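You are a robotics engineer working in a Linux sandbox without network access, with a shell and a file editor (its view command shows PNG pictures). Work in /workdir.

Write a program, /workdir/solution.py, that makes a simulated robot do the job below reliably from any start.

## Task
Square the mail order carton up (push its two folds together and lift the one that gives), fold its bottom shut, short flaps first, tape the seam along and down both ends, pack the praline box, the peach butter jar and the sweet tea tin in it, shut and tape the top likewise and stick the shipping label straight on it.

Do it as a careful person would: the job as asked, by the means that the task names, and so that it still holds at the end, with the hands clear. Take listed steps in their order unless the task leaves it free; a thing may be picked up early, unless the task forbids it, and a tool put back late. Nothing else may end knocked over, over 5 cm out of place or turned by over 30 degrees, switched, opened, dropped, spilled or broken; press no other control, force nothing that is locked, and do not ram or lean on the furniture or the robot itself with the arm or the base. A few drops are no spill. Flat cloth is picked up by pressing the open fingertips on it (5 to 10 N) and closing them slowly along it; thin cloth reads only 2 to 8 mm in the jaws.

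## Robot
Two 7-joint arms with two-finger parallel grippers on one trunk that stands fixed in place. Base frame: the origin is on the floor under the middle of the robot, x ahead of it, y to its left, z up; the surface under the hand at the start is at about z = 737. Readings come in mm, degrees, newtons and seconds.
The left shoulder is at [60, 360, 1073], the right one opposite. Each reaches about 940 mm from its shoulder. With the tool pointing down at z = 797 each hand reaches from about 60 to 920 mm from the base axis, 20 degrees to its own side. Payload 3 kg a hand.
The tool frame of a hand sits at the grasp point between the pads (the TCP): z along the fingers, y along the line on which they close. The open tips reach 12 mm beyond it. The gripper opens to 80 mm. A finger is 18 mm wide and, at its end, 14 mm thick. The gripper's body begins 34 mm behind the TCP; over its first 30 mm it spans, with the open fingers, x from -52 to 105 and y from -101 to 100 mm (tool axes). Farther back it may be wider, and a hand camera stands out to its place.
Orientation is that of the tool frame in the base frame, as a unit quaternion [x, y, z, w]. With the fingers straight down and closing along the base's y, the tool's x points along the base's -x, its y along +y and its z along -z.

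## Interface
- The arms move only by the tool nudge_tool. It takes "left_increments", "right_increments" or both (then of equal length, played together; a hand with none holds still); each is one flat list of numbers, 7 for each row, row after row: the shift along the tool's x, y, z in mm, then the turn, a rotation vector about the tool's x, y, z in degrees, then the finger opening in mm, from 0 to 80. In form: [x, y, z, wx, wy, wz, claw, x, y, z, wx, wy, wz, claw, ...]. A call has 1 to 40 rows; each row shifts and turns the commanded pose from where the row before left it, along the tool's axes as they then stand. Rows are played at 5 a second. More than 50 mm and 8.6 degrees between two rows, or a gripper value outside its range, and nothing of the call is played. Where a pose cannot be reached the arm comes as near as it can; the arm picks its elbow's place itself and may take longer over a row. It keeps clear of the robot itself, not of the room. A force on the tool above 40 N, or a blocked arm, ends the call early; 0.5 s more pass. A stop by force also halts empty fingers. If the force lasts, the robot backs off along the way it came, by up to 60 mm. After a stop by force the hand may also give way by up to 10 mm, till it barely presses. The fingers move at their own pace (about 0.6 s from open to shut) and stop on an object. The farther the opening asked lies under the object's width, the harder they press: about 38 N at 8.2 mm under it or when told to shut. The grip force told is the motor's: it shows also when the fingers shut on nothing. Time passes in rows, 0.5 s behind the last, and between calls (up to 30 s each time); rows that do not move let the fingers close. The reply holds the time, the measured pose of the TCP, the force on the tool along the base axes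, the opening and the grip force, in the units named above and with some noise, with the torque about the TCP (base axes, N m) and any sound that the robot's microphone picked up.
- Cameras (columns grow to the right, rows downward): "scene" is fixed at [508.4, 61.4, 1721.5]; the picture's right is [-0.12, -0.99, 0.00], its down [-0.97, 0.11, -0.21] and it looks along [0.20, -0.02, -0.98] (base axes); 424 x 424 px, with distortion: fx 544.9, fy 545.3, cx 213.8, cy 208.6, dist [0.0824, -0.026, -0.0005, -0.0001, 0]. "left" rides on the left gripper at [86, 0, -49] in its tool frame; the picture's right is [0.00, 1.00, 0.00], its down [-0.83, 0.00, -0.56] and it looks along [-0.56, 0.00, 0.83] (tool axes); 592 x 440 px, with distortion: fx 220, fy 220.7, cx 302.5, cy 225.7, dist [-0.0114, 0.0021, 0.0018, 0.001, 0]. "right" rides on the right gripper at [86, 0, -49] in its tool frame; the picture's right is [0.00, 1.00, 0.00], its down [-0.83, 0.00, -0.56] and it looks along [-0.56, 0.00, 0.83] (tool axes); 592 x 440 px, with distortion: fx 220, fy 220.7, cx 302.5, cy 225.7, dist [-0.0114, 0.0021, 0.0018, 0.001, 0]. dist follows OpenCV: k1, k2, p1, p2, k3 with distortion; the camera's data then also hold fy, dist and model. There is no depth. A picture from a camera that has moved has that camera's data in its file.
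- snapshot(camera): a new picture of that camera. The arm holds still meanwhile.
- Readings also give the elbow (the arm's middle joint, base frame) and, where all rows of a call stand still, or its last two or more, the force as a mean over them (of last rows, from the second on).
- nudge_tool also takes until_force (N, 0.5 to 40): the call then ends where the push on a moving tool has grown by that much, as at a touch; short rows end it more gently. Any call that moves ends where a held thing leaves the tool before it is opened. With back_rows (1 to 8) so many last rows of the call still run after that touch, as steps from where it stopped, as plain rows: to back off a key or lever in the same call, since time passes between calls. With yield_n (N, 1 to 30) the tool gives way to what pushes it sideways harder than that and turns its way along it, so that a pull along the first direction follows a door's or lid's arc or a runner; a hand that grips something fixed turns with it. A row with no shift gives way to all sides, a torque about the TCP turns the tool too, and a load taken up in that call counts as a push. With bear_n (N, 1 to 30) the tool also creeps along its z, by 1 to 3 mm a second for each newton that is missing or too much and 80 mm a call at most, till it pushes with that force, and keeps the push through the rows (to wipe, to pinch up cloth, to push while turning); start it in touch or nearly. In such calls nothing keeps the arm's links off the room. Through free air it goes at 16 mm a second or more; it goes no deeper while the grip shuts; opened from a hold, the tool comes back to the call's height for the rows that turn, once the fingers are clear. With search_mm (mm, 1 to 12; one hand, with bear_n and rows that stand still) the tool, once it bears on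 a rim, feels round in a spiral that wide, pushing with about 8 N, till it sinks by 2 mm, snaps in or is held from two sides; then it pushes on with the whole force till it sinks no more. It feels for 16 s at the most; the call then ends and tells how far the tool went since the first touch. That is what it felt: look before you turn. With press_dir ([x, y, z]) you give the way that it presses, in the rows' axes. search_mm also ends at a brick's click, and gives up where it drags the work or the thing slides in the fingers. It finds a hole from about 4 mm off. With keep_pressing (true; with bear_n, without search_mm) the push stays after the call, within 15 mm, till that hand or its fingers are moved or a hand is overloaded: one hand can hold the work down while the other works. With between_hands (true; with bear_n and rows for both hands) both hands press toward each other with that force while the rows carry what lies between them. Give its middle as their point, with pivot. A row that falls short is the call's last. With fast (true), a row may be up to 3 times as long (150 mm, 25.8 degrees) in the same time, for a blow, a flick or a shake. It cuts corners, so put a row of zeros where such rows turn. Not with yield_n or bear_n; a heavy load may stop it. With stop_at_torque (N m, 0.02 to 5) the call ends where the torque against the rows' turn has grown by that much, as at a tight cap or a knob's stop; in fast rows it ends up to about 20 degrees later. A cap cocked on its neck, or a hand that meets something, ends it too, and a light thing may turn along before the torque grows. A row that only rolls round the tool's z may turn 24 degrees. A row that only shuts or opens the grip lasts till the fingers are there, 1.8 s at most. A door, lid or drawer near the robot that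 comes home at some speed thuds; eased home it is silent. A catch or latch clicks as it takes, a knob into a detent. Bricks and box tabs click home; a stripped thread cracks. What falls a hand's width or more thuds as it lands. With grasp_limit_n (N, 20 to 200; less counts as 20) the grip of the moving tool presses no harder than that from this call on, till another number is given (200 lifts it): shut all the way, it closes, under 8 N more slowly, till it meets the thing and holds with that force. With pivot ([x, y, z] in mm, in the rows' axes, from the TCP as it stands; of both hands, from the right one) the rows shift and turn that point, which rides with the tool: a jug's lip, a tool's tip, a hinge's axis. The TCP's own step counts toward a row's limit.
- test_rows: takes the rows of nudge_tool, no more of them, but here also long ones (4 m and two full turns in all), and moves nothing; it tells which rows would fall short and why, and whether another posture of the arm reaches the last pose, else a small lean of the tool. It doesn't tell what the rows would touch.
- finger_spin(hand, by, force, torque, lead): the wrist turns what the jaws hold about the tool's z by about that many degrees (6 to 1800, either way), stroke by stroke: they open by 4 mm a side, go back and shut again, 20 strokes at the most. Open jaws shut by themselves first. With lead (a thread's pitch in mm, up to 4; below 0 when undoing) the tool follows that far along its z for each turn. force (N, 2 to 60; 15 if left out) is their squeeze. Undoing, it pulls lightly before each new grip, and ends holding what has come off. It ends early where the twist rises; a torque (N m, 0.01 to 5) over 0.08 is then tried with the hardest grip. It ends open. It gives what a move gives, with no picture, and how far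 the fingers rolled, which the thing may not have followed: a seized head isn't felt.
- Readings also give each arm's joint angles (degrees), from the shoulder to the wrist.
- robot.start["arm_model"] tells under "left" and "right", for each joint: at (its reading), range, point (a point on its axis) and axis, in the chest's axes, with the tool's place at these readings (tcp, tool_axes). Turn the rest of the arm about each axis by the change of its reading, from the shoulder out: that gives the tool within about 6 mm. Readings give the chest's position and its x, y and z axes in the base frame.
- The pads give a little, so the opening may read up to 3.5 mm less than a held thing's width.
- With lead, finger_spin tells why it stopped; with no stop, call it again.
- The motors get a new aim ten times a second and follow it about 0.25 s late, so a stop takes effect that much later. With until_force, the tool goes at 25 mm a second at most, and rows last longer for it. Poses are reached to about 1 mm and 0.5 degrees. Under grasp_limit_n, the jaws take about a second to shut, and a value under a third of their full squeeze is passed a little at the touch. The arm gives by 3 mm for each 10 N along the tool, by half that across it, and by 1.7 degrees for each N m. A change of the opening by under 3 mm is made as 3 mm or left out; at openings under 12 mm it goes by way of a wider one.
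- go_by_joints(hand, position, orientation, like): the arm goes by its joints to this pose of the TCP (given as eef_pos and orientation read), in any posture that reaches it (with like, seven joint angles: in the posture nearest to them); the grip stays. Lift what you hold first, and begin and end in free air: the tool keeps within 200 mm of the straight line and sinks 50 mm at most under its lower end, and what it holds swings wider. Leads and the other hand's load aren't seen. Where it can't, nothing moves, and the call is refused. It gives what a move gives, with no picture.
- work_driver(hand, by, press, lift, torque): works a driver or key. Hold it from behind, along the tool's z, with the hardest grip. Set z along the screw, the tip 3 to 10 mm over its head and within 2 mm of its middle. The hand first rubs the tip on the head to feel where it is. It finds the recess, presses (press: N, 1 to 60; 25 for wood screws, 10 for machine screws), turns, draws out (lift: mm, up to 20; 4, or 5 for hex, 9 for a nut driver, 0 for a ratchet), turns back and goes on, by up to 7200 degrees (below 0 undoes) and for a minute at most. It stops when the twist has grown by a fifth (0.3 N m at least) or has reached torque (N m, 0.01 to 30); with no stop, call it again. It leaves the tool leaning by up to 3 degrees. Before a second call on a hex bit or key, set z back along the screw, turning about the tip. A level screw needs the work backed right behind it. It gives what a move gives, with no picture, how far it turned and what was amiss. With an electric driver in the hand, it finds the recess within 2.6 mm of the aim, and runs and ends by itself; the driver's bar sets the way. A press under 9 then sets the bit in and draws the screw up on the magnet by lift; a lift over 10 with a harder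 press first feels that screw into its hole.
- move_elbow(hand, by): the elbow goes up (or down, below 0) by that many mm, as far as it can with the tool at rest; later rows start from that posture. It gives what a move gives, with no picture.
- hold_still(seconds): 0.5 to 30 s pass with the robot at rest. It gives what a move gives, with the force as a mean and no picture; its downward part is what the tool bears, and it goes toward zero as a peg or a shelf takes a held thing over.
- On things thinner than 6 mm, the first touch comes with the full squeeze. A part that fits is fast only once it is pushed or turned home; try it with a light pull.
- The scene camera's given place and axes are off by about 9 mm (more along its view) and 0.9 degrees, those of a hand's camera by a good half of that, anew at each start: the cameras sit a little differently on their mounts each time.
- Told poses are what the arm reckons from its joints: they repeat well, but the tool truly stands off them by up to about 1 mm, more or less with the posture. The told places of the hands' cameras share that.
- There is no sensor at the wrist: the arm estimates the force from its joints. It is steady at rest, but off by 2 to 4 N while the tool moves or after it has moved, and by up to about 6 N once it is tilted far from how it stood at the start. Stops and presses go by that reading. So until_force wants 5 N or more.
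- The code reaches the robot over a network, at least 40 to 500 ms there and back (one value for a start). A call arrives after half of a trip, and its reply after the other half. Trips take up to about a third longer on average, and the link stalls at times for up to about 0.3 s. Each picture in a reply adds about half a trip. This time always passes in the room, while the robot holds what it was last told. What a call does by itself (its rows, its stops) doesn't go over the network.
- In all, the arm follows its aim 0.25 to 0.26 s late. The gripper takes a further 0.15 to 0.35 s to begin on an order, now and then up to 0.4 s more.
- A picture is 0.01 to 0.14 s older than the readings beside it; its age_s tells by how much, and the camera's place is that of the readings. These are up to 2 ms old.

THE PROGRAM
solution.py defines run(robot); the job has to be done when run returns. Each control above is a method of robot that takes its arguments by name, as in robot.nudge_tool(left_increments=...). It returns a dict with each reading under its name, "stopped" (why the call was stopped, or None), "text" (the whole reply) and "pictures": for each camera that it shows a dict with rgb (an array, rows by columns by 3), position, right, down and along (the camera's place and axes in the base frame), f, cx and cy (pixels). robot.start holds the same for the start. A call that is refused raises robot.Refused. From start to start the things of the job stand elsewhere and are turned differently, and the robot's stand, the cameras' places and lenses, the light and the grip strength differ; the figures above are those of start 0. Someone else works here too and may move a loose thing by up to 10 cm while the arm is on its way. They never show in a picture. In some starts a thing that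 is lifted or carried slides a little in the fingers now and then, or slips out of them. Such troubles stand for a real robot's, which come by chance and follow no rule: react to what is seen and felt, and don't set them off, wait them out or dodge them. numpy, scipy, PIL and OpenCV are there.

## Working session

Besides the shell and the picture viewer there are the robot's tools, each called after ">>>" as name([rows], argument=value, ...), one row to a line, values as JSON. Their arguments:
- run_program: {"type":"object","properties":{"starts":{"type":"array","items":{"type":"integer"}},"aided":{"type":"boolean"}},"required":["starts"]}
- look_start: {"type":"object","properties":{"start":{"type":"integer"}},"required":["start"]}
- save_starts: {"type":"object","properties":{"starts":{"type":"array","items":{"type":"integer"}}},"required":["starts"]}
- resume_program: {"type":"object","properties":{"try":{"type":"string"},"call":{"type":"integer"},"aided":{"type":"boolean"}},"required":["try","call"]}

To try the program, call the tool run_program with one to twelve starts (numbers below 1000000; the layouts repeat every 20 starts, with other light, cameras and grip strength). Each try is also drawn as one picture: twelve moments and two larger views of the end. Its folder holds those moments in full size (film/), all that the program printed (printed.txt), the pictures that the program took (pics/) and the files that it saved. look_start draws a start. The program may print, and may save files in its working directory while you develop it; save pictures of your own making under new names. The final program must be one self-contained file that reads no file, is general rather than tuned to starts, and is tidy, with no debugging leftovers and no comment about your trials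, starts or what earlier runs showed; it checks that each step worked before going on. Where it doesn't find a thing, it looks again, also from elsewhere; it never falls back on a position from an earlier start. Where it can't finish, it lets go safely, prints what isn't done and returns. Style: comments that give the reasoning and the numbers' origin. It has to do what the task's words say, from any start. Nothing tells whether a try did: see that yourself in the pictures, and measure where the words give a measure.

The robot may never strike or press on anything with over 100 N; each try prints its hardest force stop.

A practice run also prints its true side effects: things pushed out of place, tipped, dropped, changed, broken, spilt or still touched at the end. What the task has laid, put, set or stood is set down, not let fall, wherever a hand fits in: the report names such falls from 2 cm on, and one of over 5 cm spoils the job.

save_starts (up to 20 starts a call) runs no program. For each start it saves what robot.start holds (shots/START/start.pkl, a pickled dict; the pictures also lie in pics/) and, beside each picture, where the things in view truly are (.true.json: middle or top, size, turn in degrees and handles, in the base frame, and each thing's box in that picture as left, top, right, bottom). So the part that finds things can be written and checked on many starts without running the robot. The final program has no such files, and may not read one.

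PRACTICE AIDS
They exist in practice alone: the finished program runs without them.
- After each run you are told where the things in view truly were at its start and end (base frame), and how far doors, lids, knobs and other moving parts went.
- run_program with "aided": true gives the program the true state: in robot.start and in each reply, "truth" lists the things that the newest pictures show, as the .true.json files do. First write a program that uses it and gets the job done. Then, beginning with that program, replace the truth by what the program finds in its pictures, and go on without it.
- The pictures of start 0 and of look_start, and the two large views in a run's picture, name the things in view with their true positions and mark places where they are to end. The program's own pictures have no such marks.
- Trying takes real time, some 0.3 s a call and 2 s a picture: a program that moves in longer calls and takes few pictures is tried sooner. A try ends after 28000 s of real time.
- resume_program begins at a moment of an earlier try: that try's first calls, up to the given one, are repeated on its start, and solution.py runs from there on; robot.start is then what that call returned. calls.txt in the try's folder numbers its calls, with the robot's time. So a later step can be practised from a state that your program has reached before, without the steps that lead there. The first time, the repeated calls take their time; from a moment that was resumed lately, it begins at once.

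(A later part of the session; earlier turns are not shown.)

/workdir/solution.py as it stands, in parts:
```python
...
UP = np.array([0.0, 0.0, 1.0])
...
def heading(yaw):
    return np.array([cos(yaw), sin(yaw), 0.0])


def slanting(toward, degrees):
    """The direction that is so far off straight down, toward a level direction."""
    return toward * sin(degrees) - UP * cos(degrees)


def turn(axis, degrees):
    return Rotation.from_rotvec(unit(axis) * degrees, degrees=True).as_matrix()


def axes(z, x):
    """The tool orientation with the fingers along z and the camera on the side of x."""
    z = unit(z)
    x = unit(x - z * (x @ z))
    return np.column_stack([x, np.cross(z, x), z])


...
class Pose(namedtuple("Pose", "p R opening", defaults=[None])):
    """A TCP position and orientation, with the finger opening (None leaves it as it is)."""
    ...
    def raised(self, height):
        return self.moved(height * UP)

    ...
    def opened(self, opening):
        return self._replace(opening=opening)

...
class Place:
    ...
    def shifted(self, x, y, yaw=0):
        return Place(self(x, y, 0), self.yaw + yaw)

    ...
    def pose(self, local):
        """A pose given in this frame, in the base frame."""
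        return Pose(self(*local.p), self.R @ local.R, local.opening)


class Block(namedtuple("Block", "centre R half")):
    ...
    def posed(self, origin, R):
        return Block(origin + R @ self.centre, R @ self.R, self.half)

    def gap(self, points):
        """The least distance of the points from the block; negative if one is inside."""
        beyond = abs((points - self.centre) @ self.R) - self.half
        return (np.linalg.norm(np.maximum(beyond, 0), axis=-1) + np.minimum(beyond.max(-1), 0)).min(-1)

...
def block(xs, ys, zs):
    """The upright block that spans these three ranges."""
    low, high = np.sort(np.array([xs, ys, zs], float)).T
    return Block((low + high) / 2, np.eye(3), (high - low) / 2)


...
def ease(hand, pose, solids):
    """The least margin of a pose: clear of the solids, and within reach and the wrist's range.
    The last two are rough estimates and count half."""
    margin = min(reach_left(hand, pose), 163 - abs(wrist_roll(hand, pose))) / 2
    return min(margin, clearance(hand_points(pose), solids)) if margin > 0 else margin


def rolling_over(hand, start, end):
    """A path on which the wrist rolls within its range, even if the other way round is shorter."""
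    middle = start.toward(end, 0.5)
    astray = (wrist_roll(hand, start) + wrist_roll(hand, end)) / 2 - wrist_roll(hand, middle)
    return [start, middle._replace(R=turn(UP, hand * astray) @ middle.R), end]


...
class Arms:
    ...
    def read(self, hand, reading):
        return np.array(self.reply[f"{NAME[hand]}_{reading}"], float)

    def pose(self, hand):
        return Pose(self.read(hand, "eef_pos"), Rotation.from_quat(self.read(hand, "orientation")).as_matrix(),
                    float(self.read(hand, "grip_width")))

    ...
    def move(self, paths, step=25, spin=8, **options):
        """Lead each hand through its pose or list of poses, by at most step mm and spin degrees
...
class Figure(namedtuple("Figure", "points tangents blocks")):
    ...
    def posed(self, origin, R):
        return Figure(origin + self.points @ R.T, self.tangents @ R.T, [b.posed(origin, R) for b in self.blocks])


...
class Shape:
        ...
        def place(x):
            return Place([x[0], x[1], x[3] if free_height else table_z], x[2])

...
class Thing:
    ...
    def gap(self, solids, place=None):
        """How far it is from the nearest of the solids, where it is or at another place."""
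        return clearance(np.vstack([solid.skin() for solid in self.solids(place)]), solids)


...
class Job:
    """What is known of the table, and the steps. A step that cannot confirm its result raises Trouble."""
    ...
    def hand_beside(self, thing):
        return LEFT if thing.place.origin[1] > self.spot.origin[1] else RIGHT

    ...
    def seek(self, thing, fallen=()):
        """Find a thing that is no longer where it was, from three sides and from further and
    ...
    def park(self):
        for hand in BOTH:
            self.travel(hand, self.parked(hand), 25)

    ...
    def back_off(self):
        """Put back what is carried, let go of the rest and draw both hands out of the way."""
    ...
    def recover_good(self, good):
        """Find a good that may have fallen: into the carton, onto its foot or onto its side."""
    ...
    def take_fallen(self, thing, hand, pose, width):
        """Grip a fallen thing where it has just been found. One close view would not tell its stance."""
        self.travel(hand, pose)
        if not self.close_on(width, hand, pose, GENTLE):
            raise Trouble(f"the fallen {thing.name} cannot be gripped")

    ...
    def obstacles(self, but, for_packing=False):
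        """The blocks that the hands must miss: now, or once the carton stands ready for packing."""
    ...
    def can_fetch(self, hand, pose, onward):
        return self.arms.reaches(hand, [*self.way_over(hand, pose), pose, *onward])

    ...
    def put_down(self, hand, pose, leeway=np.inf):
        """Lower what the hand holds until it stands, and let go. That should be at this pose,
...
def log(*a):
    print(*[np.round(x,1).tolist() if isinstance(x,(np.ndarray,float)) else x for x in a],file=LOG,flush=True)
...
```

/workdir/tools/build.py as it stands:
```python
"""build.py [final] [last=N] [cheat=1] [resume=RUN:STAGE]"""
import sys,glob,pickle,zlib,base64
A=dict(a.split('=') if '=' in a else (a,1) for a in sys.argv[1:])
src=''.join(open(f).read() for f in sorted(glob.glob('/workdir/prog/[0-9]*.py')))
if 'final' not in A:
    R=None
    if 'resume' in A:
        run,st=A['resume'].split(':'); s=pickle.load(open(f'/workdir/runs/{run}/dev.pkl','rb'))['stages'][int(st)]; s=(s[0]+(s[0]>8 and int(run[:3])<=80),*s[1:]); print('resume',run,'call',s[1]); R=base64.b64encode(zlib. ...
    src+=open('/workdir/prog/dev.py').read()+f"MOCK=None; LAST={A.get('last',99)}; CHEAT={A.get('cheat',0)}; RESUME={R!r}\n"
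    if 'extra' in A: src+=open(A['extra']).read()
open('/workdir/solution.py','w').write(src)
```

```bash
cd /workdir && export OMP_NUM_THREADS=1 && cat > tmp/x_lay.py <<'E'
def TEST(job):
    table = block((0, 900), (-1500, 1500), (-40, 0)).posed(job.edge.origin, job.edge.R)
    orig=Job.ways_to_stand_up
    for good in (job.tin, job.jar):
        hand=job.hand_beside(good); job.seek(good); job.park()
        solids=job.obstacles(good)+[table]; done=False
        for slant,camera,spun,dx in itertools.product((45,60,30),(180,0),(0,90,180,270),(0,-20,20)):
            R=axes(slanting(heading(180), slant), heading(camera)); place=good.place.shifted(0,0,spun)
            a=place.pose(Pose(52*UP, turn(heading(90), -90) @ R, 68)); lay=place.shifted(dx,0); b=lay.pose(Pose(np.array([19,0,25]),R,68))
            if ease(hand,a,solids)>2 and ease(hand,b,solids)>2 and job.toppled[good].gap(solids[:-1],lay)>3:
                swing = rolling_over(hand, a.raised(130).opened(0), b.raised(130).opened(0))
                if job.can_fetch(hand,a,[*swing,b]):
                    job.take_fallen(good,hand,a,good.width); job.move({hand:swing},20,6); job.put_down(hand,b); good.place=lay; done=True; break
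        log('== LAID',good.name,done)
        if not done: continue
        cnt=[0]
        def w(s,g,h):
            cnt[0]+=1
            for way in orig(s,g,h):
                z=way[0].p[2]-s.table_z
                if cnt[0]>1 or (z>38 if (g is s.tin)==(s.flat.origin[1]>-70) else z>30):
                    log('== WAY',cnt[0],float(z),way[0].R[:,2]*10,way[2]); yield way
        Job.ways_to_stand_up=w
        job.back_off(); job.recover_good(good); log('== STOOD',good.name)
    raise KeyboardInterrupt
STEPS=STEPS[:2]+(("test",TEST),)
E
python tools/build.py extra=tmp/x_lay.py && python -c "import ast;ast.parse(open('solution.py').read())"
```

```text
(no output)
```

>>> run_program(starts=[202,207,211], aided=true)

```text
start 202: the program ran to its end; ended at 372 s after 210 calls; force stops 0; side effects: none; picture: runs/108_start202/film.png
truly, at the start (base frame, mm): mail order carton middle [701.0, 49.0, 732.0], turned -100.0 degrees; praline box middle [691.0, 300.0, 751.0], turned -85.0 degrees; mail order carton inside top [657.0, 57.0, 804.0], turned -100.0 degrees; peach butter jar middle [626.0, -241.0, 764.0], turned -58.0 degrees; sweet tea tin middle [908.0, 158.0, 764.0], turned -66.0 degrees; shipping label middle [835.0, 303.0, 806.0], turned -77.0 degrees; mail order carton right bottom flap middle [589.0, -103.0, 735.0], turned to -0.0 degrees (shut 90.0, open 0.0); mail order carton right wall middle [670.0, -118.0, 735.0], turned to 2.0 degrees (shut 90.0, open 0.0); mail order carton back bottom flap middle [591.0, -73.0, 741.0], turned to 0.0 degrees (shut 90.0, open 0.0); mail order carton back wall middle [676.0, -88.0, 741.0], turned to 178.0 degrees (shut 90.0, open 0.0); mail order carton back top flap middle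 [760.0, -104.0, 741.0], turned to 0.0 degrees (shut 90.0, open 0.0); red tape gun middle [851.0, -313.0, 760.0], turned -7.0 degrees; mail order carton front bottom flap middle [616.0, 65.0, 732.0], turned to 0.0 degrees (shut 90.0, open 0.0); mail order carton left bottom flap middle [625.0, 94.0, 739.0], turned to 0.0 degrees (shut 90.0, open 0.0); mail order carton left wall middle [706.0, 79.0, 739.0], turned to 2.0 degrees (shut 90.0, open 0.0); mail order carton front top flap middle [786.0, 34.0, 732.0], turned to 0.0 degrees (shut 90.0, open 0.0)
truly, at the end (base frame, mm): mail order carton middle [701.0, 49.0, 732.0], turned -100.0 degrees; praline box middle [665.0, 308.0, 751.0], turned -85.0 degrees; mail order carton inside top [657.0, 57.0, 804.0], turned -100.0 degrees; peach butter jar middle [578.0, -409.0, 764.0], turned 11.0 degrees; sweet tea tin middle [759.0, 392.0, 764.0], turned -65.0 degrees; shipping label middle [835.0, 303.0, 806.0], turned -77.0 degrees; mail order carton left bottom flap middle [625.0, 94.0, 739.0], turned to 0.0 degrees (shut 90.0, open 0.0); mail order carton right bottom flap middle [589.0, -103.0, 735.0], turned to -0.0 degrees (shut 90.0, open 0.0); mail order carton back bottom flap middle [591.0, -73.0, 741.0], turned to 0.0 degrees (shut 90.0, open 0.0); mail order carton right wall middle [670.0, -118.0, 735.0], turned to 2.0 degrees (shut 90.0, open 0.0); mail order carton back wall middle [676.0, -88.0, 741.0], turned to 178.0 degrees (shut 90.0, open 0.0); mail order carton front bottom flap middle [616.0, 65.0, 732.0], turned to 0.0 degrees (shut 90.0, open 0.0); mail order carton left wall middle [706.0, 79.0, 739.0], turned to 2.0 degrees (shut 90.0, open 0.0); mail order carton right top flap middle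 [751.0, -133.0, 735.0], turned to -0.0 degrees (shut 90.0, open 0.0); mail order carton back top flap middle [760.0, -104.0, 741.0], turned to 0.0 degrees (shut 90.0, open 0.0); mail order carton left top flap middle [787.0, 64.0, 739.0], turned to 0.0 degrees (shut 90.0, open 0.0)
truly, parts that move: mail order carton right bottom flap turns from 90 (shut) to 0 (open) degrees: -0 at the start, -0 to -0 on the way, -0 at the end; mail order carton right wall turns from 90 (shut) to 0 (open) degrees: 2 at the start, 2 to 2 on the way, 2 at the end; mail order carton back bottom flap turns from 90 (shut) to 0 (open) degrees: 0 at the start, 0 to 0 on the way, 0 at the end; mail order carton back wall turns from 90 (shut) to 0 (open) degrees: 178 at the start, 178 to 178 on the way, 178 at the end; mail order carton back top flap turns from 90 (shut) to 0 (open) degrees: 0 at the start, 0 to 0 on the way, 0 at the end; mail order carton front bottom flap turns from 90 (shut) to 0 (open) degrees: 0 at the start, 0 to 0 on the way, 0 at the end; mail order carton left bottom flap turns from 90 (shut) to 0 (open) degrees: 0 at the start, 0 to 0 on the way, 0 at the end; mail order carton left wall turns from 90 (shut) to 0 (open) degrees: 2 at the start, 2 to 2 on the way, 2 at the end

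start 207: the program ran to its end; ended at 1227 s after 774 calls; force stops 0; side effects: none; picture: runs/108_start207/film.png
truly, at the start (base frame, mm): mail order carton middle [677.0, 137.0, 738.0], turned -83.0 degrees; praline box middle [666.0, 416.0, 756.0], turned 90.0 degrees; mail order carton inside top [633.0, 132.0, 809.0], turned -83.0 degrees; peach butter jar middle [632.0, -191.0, 769.0], turned -73.0 degrees; sweet tea tin middle [574.0, 354.0, 769.0], turned 162.0 degrees; shipping label middle [762.0, 354.0, 811.0], turned -83.0 degrees; mail order carton right bottom flap middle [616.0, -42.0, 740.0], turned to -0.0 degrees (shut 90.0, open 0.0); mail order carton back bottom flap middle [609.0, -12.0, 746.0], turned to 0.0 degrees (shut 90.0, open 0.0); mail order carton right wall middle [698.0, -32.0, 740.0], turned to 2.0 degrees (shut 90.0, open 0.0); mail order carton left bottom flap middle [592.0, 157.0, 744.0], turned to 0.0 degrees (shut 90.0, open 0.0); mail order carton back wall middle [694.0, -2.0, 746.0], turned to 178.0 degrees (shut 90.0, open 0.0); mail order carton front bottom flap middle [592.0, 127.0, 738.0], turned to 0.0 degrees (shut 90.0, open 0.0); red tape gun middle [777.0, -240.0, 765.0], turned 17.0 degrees; mail order carton left wall middle [674.0, 167.0, 744.0], turned to 2.0 degrees (shut 90.0, open 0.0); mail order carton right top flap middle [780.0, -22.0, 740.0], turned to -0.0 degrees (shut 90.0, open 0.0); mail order carton back top flap middle [780.0, 9.0, 746.0], turned to 0.0 degrees (shut 90.0, open 0.0)
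truly, at the end (base frame, mm): mail order carton middle [677.0, 137.0, 738.0], turned -83.0 degrees; praline box middle [666.0, 416.0, 756.0], turned 90.0 degrees; mail order carton inside top [633.0, 132.0, 809.0], turned -83.0 degrees; peach butter jar middle [688.0, -358.0, 769.0], turned -73.0 degrees; sweet tea tin middle [581.0, 306.0, 761.0], turned -98.0 degrees; shipping label middle [769.0, 355.0, 811.0], turned -79.0 degrees; mail order carton left bottom flap middle [592.0, 157.0, 744.0], turned to 0.0 degrees (shut 90.0, open 0.0); mail order carton left wall middle [674.0, 167.0, 744.0], turned to 2.0 degrees (shut 90.0, open 0.0); mail order carton front bottom flap middle [592.0, 127.0, 738.0], turned to 0.0 degrees (shut 90.0, open 0.0); mail order carton right bottom flap middle [616.0, -42.0, 740.0], turned to -0.0 degrees (shut 90.0, open 0.0); mail order carton back bottom flap middle [609.0, -12.0, 746.0], turned to 0.0 degrees (shut 90.0, open 0.0); label feeder middle [793.0, 358.0, 773.0], turned -83.0 degrees; mail order carton left top flap middle [756.0, 177.0, 744.0], turned to 0.0 degrees (shut 90.0, open 0.0); mail order carton right wall middle [698.0, -32.0, 740.0], turned to 2.0 degrees (shut 90.0, open 0.0); red tape gun middle [777.0, -240.0, 765.0], turned 17.0 degrees; mail order carton back wall middle [694.0, -2.0, 746.0], turned to 178.0 degrees (shut 90.0, open 0.0)
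truly, parts that move: mail order carton right bottom flap turns from 90 (shut) to 0 (open) degrees: -0 at the start, -0 to -0 on the way, -0 at the end; mail order carton back bottom flap turns from 90 (shut) to 0 (open) degrees: 0 at the start, 0 to 0 on the way, 0 at the end; mail order carton right wall turns from 90 (shut) to 0 (open) degrees: 2 at the start, 2 to 2 on the way, 2 at the end; mail order carton left bottom flap turns from 90 (shut) to 0 (open) degrees: 0 at the start, 0 to 0 on the way, 0 at the end; mail order carton back wall turns from 90 (shut) to 0 (open) degrees: 178 at the start, 178 to 178 on the way, 178 at the end; mail order carton front bottom flap turns from 90 (shut) to 0 (open) degrees: 0 at the start, 0 to 0 on the way, 0 at the end; mail order carton left wall turns from 90 (shut) to 0 (open) degrees: 2 at the start, 2 to 2 on the way, 2 at the end; mail order carton right top flap turns from 90 (shut) to 0 (open) degrees: -0 at the start, -0 to -0 on the way, -0 at the end
Trying to test: the fallen sweet tea tin cannot be gripped.
Trying to test: the fallen sweet tea tin cannot be gripped.
Trying to test: the fallen sweet tea tin cannot be gripped.
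Trying to test: the fallen sweet tea tin cannot be gripped.
Trying to test: the fallen sweet tea tin cannot be gripped.

start 211: the program ran to its end; ended at 1229 s after 729 calls; force stops 0; side effects: none; picture: runs/108_start211/film.png
truly, at the start (base frame, mm): mail order carton middle [681.0, 27.0, 745.0], turned -93.0 degrees; praline box middle [756.0, 266.0, 764.0], turned 66.0 degrees; mail order carton inside top [636.0, 30.0, 817.0], turned -93.0 degrees; peach butter jar middle [665.0, -250.0, 777.0], turned -52.0 degrees; sweet tea tin middle [643.0, 231.0, 777.0], turned 11.0 degrees; shipping label middle [870.0, 201.0, 819.0], turned -121.0 degrees; mail order carton back bottom flap middle [586.0, -107.0, 754.0], turned to 0.0 degrees (shut 90.0, open 0.0); mail order carton back wall middle [673.0, -112.0, 754.0], turned to 178.0 degrees (shut 90.0, open 0.0); mail order carton front bottom flap middle [595.0, 32.0, 745.0], turned to 0.0 degrees (shut 90.0, open 0.0); mail order carton back top flap middle [759.0, -117.0, 754.0], turned to 0.0 degrees (shut 90.0, open 0.0); mail order carton left bottom flap middle [600.0, 62.0, 752.0], turned to 0.0 degrees (shut 90.0, open 0.0); mail order carton left wall middle [683.0, 57.0, 752.0], turned to 2.0 degrees (shut 90.0, open 0.0); mail order carton front top flap middle [767.0, 22.0, 745.0], turned to 0.0 degrees (shut 90.0, open 0.0); mail order carton left top flap middle [765.0, 52.0, 752.0], turned to 0.0 degrees (shut 90.0, open 0.0); red tape gun middle [760.0, -377.0, 773.0], turned 7.0 degrees; label feeder middle [897.0, 185.0, 781.0], turned -121.0 degrees
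truly, at the end (base frame, mm): mail order carton middle [681.0, 27.0, 745.0], turned -93.0 degrees; praline box middle [761.0, 293.0, 764.0], turned 65.0 degrees; mail order carton inside top [636.0, 30.0, 817.0], turned -93.0 degrees; peach butter jar middle [554.0, -411.0, 777.0], turned -51.0 degrees; sweet tea tin middle [658.0, 251.0, 769.0], turned -4.0 degrees; shipping label middle [870.0, 201.0, 819.0], turned -121.0 degrees; mail order carton right bottom flap middle [589.0, -138.0, 748.0], turned to -0.0 degrees (shut 90.0, open 0.0); mail order carton back bottom flap middle [586.0, -107.0, 754.0], turned to 0.0 degrees (shut 90.0, open 0.0); mail order carton right wall middle [671.0, -143.0, 748.0], turned to 2.0 degrees (shut 90.0, open 0.0); mail order carton left bottom flap middle [600.0, 62.0, 752.0], turned to 0.0 degrees (shut 90.0, open 0.0); mail order carton back wall middle [673.0, -112.0, 754.0], turned to 178.0 degrees (shut 90.0, open 0.0); mail order carton left wall middle [683.0, 57.0, 752.0], turned to 2.0 degrees (shut 90.0, open 0.0); mail order carton front bottom flap middle [595.0, 32.0, 745.0], turned to 0.0 degrees (shut 90.0, open 0.0); mail order carton right top flap middle [753.0, -147.0, 748.0], turned to -0.0 degrees (shut 90.0, open 0.0); red tape gun middle [760.0, -377.0, 773.0], turned 7.0 degrees; mail order carton back top flap middle [759.0, -117.0, 754.0], turned to 0.0 degrees (shut 90.0, open 0.0)
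truly, parts that move: mail order carton back bottom flap turns from 90 (shut) to 0 (open) degrees: 0 at the start, 0 to 0 on the way, 0 at the end; mail order carton back wall turns from 90 (shut) to 0 (open) degrees: 178 at the start, 178 to 178 on the way, 178 at the end; mail order carton front bottom flap turns from 90 (shut) to 0 (open) degrees: 0 at the start, 0 to 0 on the way, 0 at the end; mail order carton back top flap turns from 90 (shut) to 0 (open) degrees: 0 at the start, 0 to 0 on the way, 0 at the end; mail order carton left bottom flap turns from 90 (shut) to 0 (open) degrees: 0 at the start, 0 to 0 on the way, 0 at the end; mail order carton left wall turns from 90 (shut) to 0 (open) degrees: 2 at the start, 2 to 2 on the way, 2 at the end; mail order carton front top flap turns from 90 (shut) to 0 (open) degrees: 0 at the start, 0 to 0 on the way, 0 at the end; mail order carton left top flap turns from 90 (shut) to 0 (open) degrees: 0 at the start, 0 to 0 on the way, 0 at the end
Trying to test: the fallen sweet tea tin cannot be gripped.
Trying to test: the fallen sweet tea tin cannot be gripped.
Trying to test: the fallen sweet tea tin cannot be gripped.
Trying to test: it has slipped out of the left hand.
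Trying to test: the fallen sweet tea tin cannot be gripped.
```

```bash
cd /workdir && for s in 202 207 211; do echo "--- $s"; sed -n '/STAGE 2/,$p' runs/108_start$s/log.txt | grep -E "==|!!|close_on|FIT shape" | cut -c1-170 | head -32; done
```

```text
--- 202
== STAGE 2 TEST call 92
== LAID sweet tea tin False
#122 close_on:1424 nu t201 l[0,0,0]F[0,0,0]w80 r[-1,-1,0]F[2,0,1]w68 w? b[0 -0 ? 0] t[? -0 ? ?] in[657,57,804] y-100 
#123 close_on:1425 nu t203 l[0,0,0]F[0,0,0]w80 r[-1,-1,2]F[1,-1,4]w46 w? b[0 -0 ? 0] t[? -0 ? ?] in[657,57,804] y-100 
== LAID peach butter jar True
  FIT shape [28, 29, 30] [573.0, -405.8, 731.4] 0.7 s0.44  1.7s
== WAY 1 34.0 [0.0, 0.0, -10.0] 47
#158 close_on:1424 nu t272 l[0,0,0]F[0,-1,2]w80 r[-1,-1,-1]F[1,0,2]w62 w? b[0 -0 ? 0] t[? -0 ? ?] in[657,57,804] y-100 
#159 close_on:1425 nu t274 l[0,0,0]F[0,-1,2]w80 r[-1,-1,-1]F[0,0,2]w51 w? b[0 -0 ? 0] t[? -0 ? ?] in[657,57,804] y-100 
  FIT shape [31, 32, 33] [579.1, -407.6, 731.4] 361.1 s0.46  1.7s
== WAY 2 25.0 [-7.1, -0.1, -7.1] 47
== WAY 2 25.0 [-7.1, -0.1, -7.1] 47
#186 close_on:1424 nu t328 l[0,0,0]F[1,1,-1]w80 r[-1,-2,1]F[-1,-1,1]w68 w? b[? -0 ? 0] t[? -0 ? 0] in[657,57,804] y-100 
#187 close_on:1425 nu t331 l[0,0,0]F[1,1,-1]w80 r[0,-2,1]F[1,-1,0]w43 w? b[? -0 ? 0] t[? -0 ? 0] in[657,57,804] y-100 
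  FIT shape [34, 35, 36] [568.9, -391.9, 731.4] 170.7 s0.21  1.3s
== STOOD peach butter jar
== FAILED KeyboardInterrupt() ['attempt:2380', 'g:2514', 'TEST:2560']
--- 207
== STAGE 2 TEST call 40
#59 close_on:1424 nu t99 l[0,1,16]F[0,-1,2]w68 r[0,0,0]F[1,1,-1]w80 w2 b[0 -0 0 0] t[0 ? 0 ?] in[633,132,809] y-83 {'stopped': 'stopped in row 33 (left hand): the force o
!! 59 close_on:1424 sweet tea tin moved [14.0, -77.0, 0.0] tilt 0
#60 close_on:1428 nu t100 l[0,0,0]F[0,-1,2]w68 r[0,0,0]F[1,1,-1]w80 w2 b[0 -0 0 0] t[0 ? 0 ?] in[633,132,809] y-83 
== TROUBLE Trouble('the fallen sweet tea tin cannot be gripped') ['TEST:2548', 'take_fallen:1276']
  FIT shape [16, 17, 18] [661.8, 419.2, 736.5] 89.5 s0.37  1.1s
  FIT shape [19, 20, 21] [697.9, -340.5, 736.5] 132.7 s0.21  1.4s
  FIT shape [22, 23, 24] [662.9, 397.8, 736.5] 274.2 s0.24  2.0s
  FIT shape [25, 26, 27, 28, 29, 30, 31, 32, 33, 34] [684.3, 67.3, 736.7] 7.1 s0.43  1.7s
  FIT shape [25, 26, 27, 28, 29, 30, 31, 32, 33, 34] [542.1, -73.1, 736.7] 6.9 s0.88  2.2s
#152 close_on:1424 nu t226 l[0,-1,0]F[-1,-2,2]w62 r[0,0,0]F[2,0,0]w80 w2 b[0 -0 0 0] t[0 ? 0 ?] in[633,132,809] y-83 
#153 close_on:1425 nu t228 l[0,0,1]F[-1,-1,2]w51 r[0,0,0]F[2,0,0]w80 w2 b[0 -0 0 0] t[0 ? 0 ?] in[633,132,809] y-83 
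#179 close_on:1424 nu t268 l[0,1,0]F[0,-3,1]w68 r[0,0,0]F[0,0,-3]w80 w2 b[0 -0 0 0] t[0 ? 0 0] in[633,132,809] y-83 
#180 close_on:1425 nu t270 l[0,1,0]F[0,-3,1]w51 r[0,0,0]F[-1,1,-3]w80 w2 b[0 -0 0 0] t[0 ? 0 0] in[633,132,809] y-83 
== LAID sweet tea tin True
  FIT shape [41, 42, 43] [580.2, 290.1, 736.7] 76.5 s0.62  2.4s
== WAY 1 40.0 [-2.5, 0.6, -9.7] 47
#215 close_on:1424 nu t335 l[1,-1,2]F[-1,-1,0]w62 r[0,0,0]F[0,1,-1]w80 w2 b[0 -0 0 0] t[0 ? 0 ?] in[633,132,809] y-83 
#216 close_on:1425 nu t337 l[1,-1,2]F[-1,-1,0]w54 r[0,0,0]F[0,1,-1]w80 w2 b[0 -0 0 0] t[0 ? 0 ?] in[633,132,809] y-83 
#217 close_on:1428 nu t339 l[1,-1,2]F[-1,-1,0]w62 r[0,0,0]F[0,1,-1]w80 w2 b[0 -0 0 0] t[0 ? 0 ?] in[633,132,809] y-83 
== TROUBLE Trouble('the fallen sweet tea tin cannot be gripped') ['TEST:2559', 'recover_good:1267', 'stand_up:1314', 'take_fallen:1276']
  FIT shape [44, 45, 46] [661.4, 418.8, 736.7] 88.9 s0.36  1.0s
  FIT shape [47, 48, 49] [693.6, -337.9, 736.7] 123.1 s0.23  1.4s
  FIT shape [50, 51, 52] [580.8, 290.0, 736.7] 76.6 s0.62  2.3s
== WAY 2 25.0 [-1.6, -6.9, -7.1] 47
#280 close_on:1424 nu t421 l[0,0,2]F[-1,0,1]w67 r[0,0,0]F[1,1,-1]w80 w2 b[0 -0 0 0] t[0 ? 0 0] in[633,132,809] y-83 
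#281 close_on:1425 nu t424 l[0,0,2]F[-1,0,2]w51 r[0,0,0]F[0,1,-1]w80 w2 b[0 -0 0 0] t[0 ? 0 0] in[633,132,809] y-83 
  FIT shape [53, 54, 55] [585.6, 297.7, 736.7] 169.2 s0.28  2.0s
  FIT shape [56, 57, 58, 59, 60, 61, 62, 63, 64, 65] [684.0, 69.1, 735.6] 8.1 s0.41  1.7s
  FIT shape [56, 57, 58, 59, 60, 61, 62, 63, 64, 65] [542.3, -70.4, 735.6] 6.9 s0.87  2.1s
#334 close_on:1424 nu t516 l[0,0,0]F[-1,-1,1]w62 r[0,0,0]F[1,2,-1]w80 w2 b[0 -0 0 0] t[0 ? 0 ?] in[633,132,809] y-83 
#335 close_on:1425 nu t518 l[0,0,0]F[-1,-1,2]w51 r[0,0,0]F[1,2,-1]w80 w2 b[0 -0 0 0] t[0 ? 0 ?] in[633,132,809] y-83 
--- 211
== STAGE 2 TEST call 80
#97 close_on:1424 nu t161 l[-1,1,0]F[0,3,1]w67 r[0,1,0]F[1,-2,-2]w80 w2 b[0 -0 0 0] t[0 ? 0 ?] in[636,30,817] y-93 
#98 close_on:1425 nu t163 l[-1,0,0]F[1,1,1]w51 r[0,1,0]F[0,-2,-2]w80 w2 b[0 -0 0 0] t[0 ? 0 ?] in[636,30,817] y-93 
== LAID sweet tea tin True
  FIT shape [22, 23, 24] [657.5, 252.0, 744.5] 281.7 s0.61  2.1s
== WAY 1 40.0 [-0.5, 2.5, -9.7] 65
#132 close_on:1424 nu t227 l[-1,-1,2]F[3,1,0]w79 r[0,0,0]F[0,-2,-1]w80 w2 b[0 -0 0 0] t[0 ? 0 ?] in[636,30,817] y-93 
#133 close_on:1425 nu t229 l[-1,-1,2]F[3,2,0]w71 r[0,0,0]F[0,-2,0]w80 w2 b[0 -0 0 0] t[0 ? 0 ?] in[636,30,817] y-93 
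#134 close_on:1428 nu t231 l[-1,-1,2]F[3,1,0]w80 r[0,0,0]F[0,-2,0]w80 w2 b[0 -0 0 0] t[0 ? 0 ?] in[636,30,817] y-93 
== TROUBLE Trouble('the fallen sweet tea tin cannot be gripped') ['TEST:2559', 'recover_good:1267', 'stand_up:1314', 'take_fallen:1276']
  FIT shape [25, 26, 27] [756.7, 294.2, 744.5] 65.4 s0.49  1.3s
  FIT shape [28, 29, 30] [556.5, -394.5, 744.5] 153.7 s0.21  1.5s
  FIT shape [31, 32, 33] [657.5, 252.7, 744.5] 281.4 s0.62  2.3s
== WAY 2 25.0 [-1.4, 6.9, -7.1] 47
#197 close_on:1424 nu t322 l[-1,-1,2]F[0,1,-2]w67 r[0,0,0]F[-1,-2,0]w80 w2 b[0 -0 0 0] t[0 ? 0 ?] in[636,30,817] y-93 
#198 close_on:1425 nu t324 l[-1,-1,2]F[0,1,-1]w51 r[0,0,0]F[-1,-2,0]w80 w2 b[0 -0 0 0] t[0 ? 0 ?] in[636,30,817] y-93 
  FIT shape [34, 35, 36] [650.1, 249.3, 744.5] 182.9 s0.25  2.0s
  FIT shape [37, 38, 39, 40, 41, 42, 43, 44, 45, 46] [675.1, -42.9, 744.4] -3.1 s0.46  1.6s
  FIT shape [37, 38, 39, 40, 41, 42, 43, 44, 45, 46] [547.5, -74.7, 744.4] -5.9 s0.60  2.0s
#260 close_on:1424 nu t438 l[0,1,-1]F[1,2,1]w67 r[-1,0,0]F[-1,0,0]w80 w2 b[0 -0 0 0] t[0 ? 0 ?] in[636,30,817] y-93 
#261 close_on:1425 nu t441 l[0,1,-1]F[0,2,2]w51 r[-1,0,0]F[-1,-1,0]w80 w2 b[0 -0 0 0] t[0 ? 0 ?] in[636,30,817] y-93 
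== LAID sweet tea tin True
  FIT shape [50, 51, 52] [652.1, 254.3, 744.4] 280.2 s0.61  2.3s
== WAY 3 25.0 [-1.3, 7.0, -7.1] 47
== WAY 3 25.0 [-1.3, 7.0, -7.1] 47
== WAY 3 25.0 [-1.3, 7.0, -7.1] 47
== WAY 3 25.0 [-1.3, 7.0, -7.1] 47
== WAY 3 25.0 [-1.3, 7.0, -7.1] 47
== WAY 3 25.0 [-1.3, 7.0, -7.1] 47
== WAY 3 25.0 [-1.3, 7.0, -7.1] 47
== WAY 3 25.0 [-1.3, 7.0, -7.1] 47
== WAY 3 25.0 [-1.3, 7.0, -7.1] 47
```

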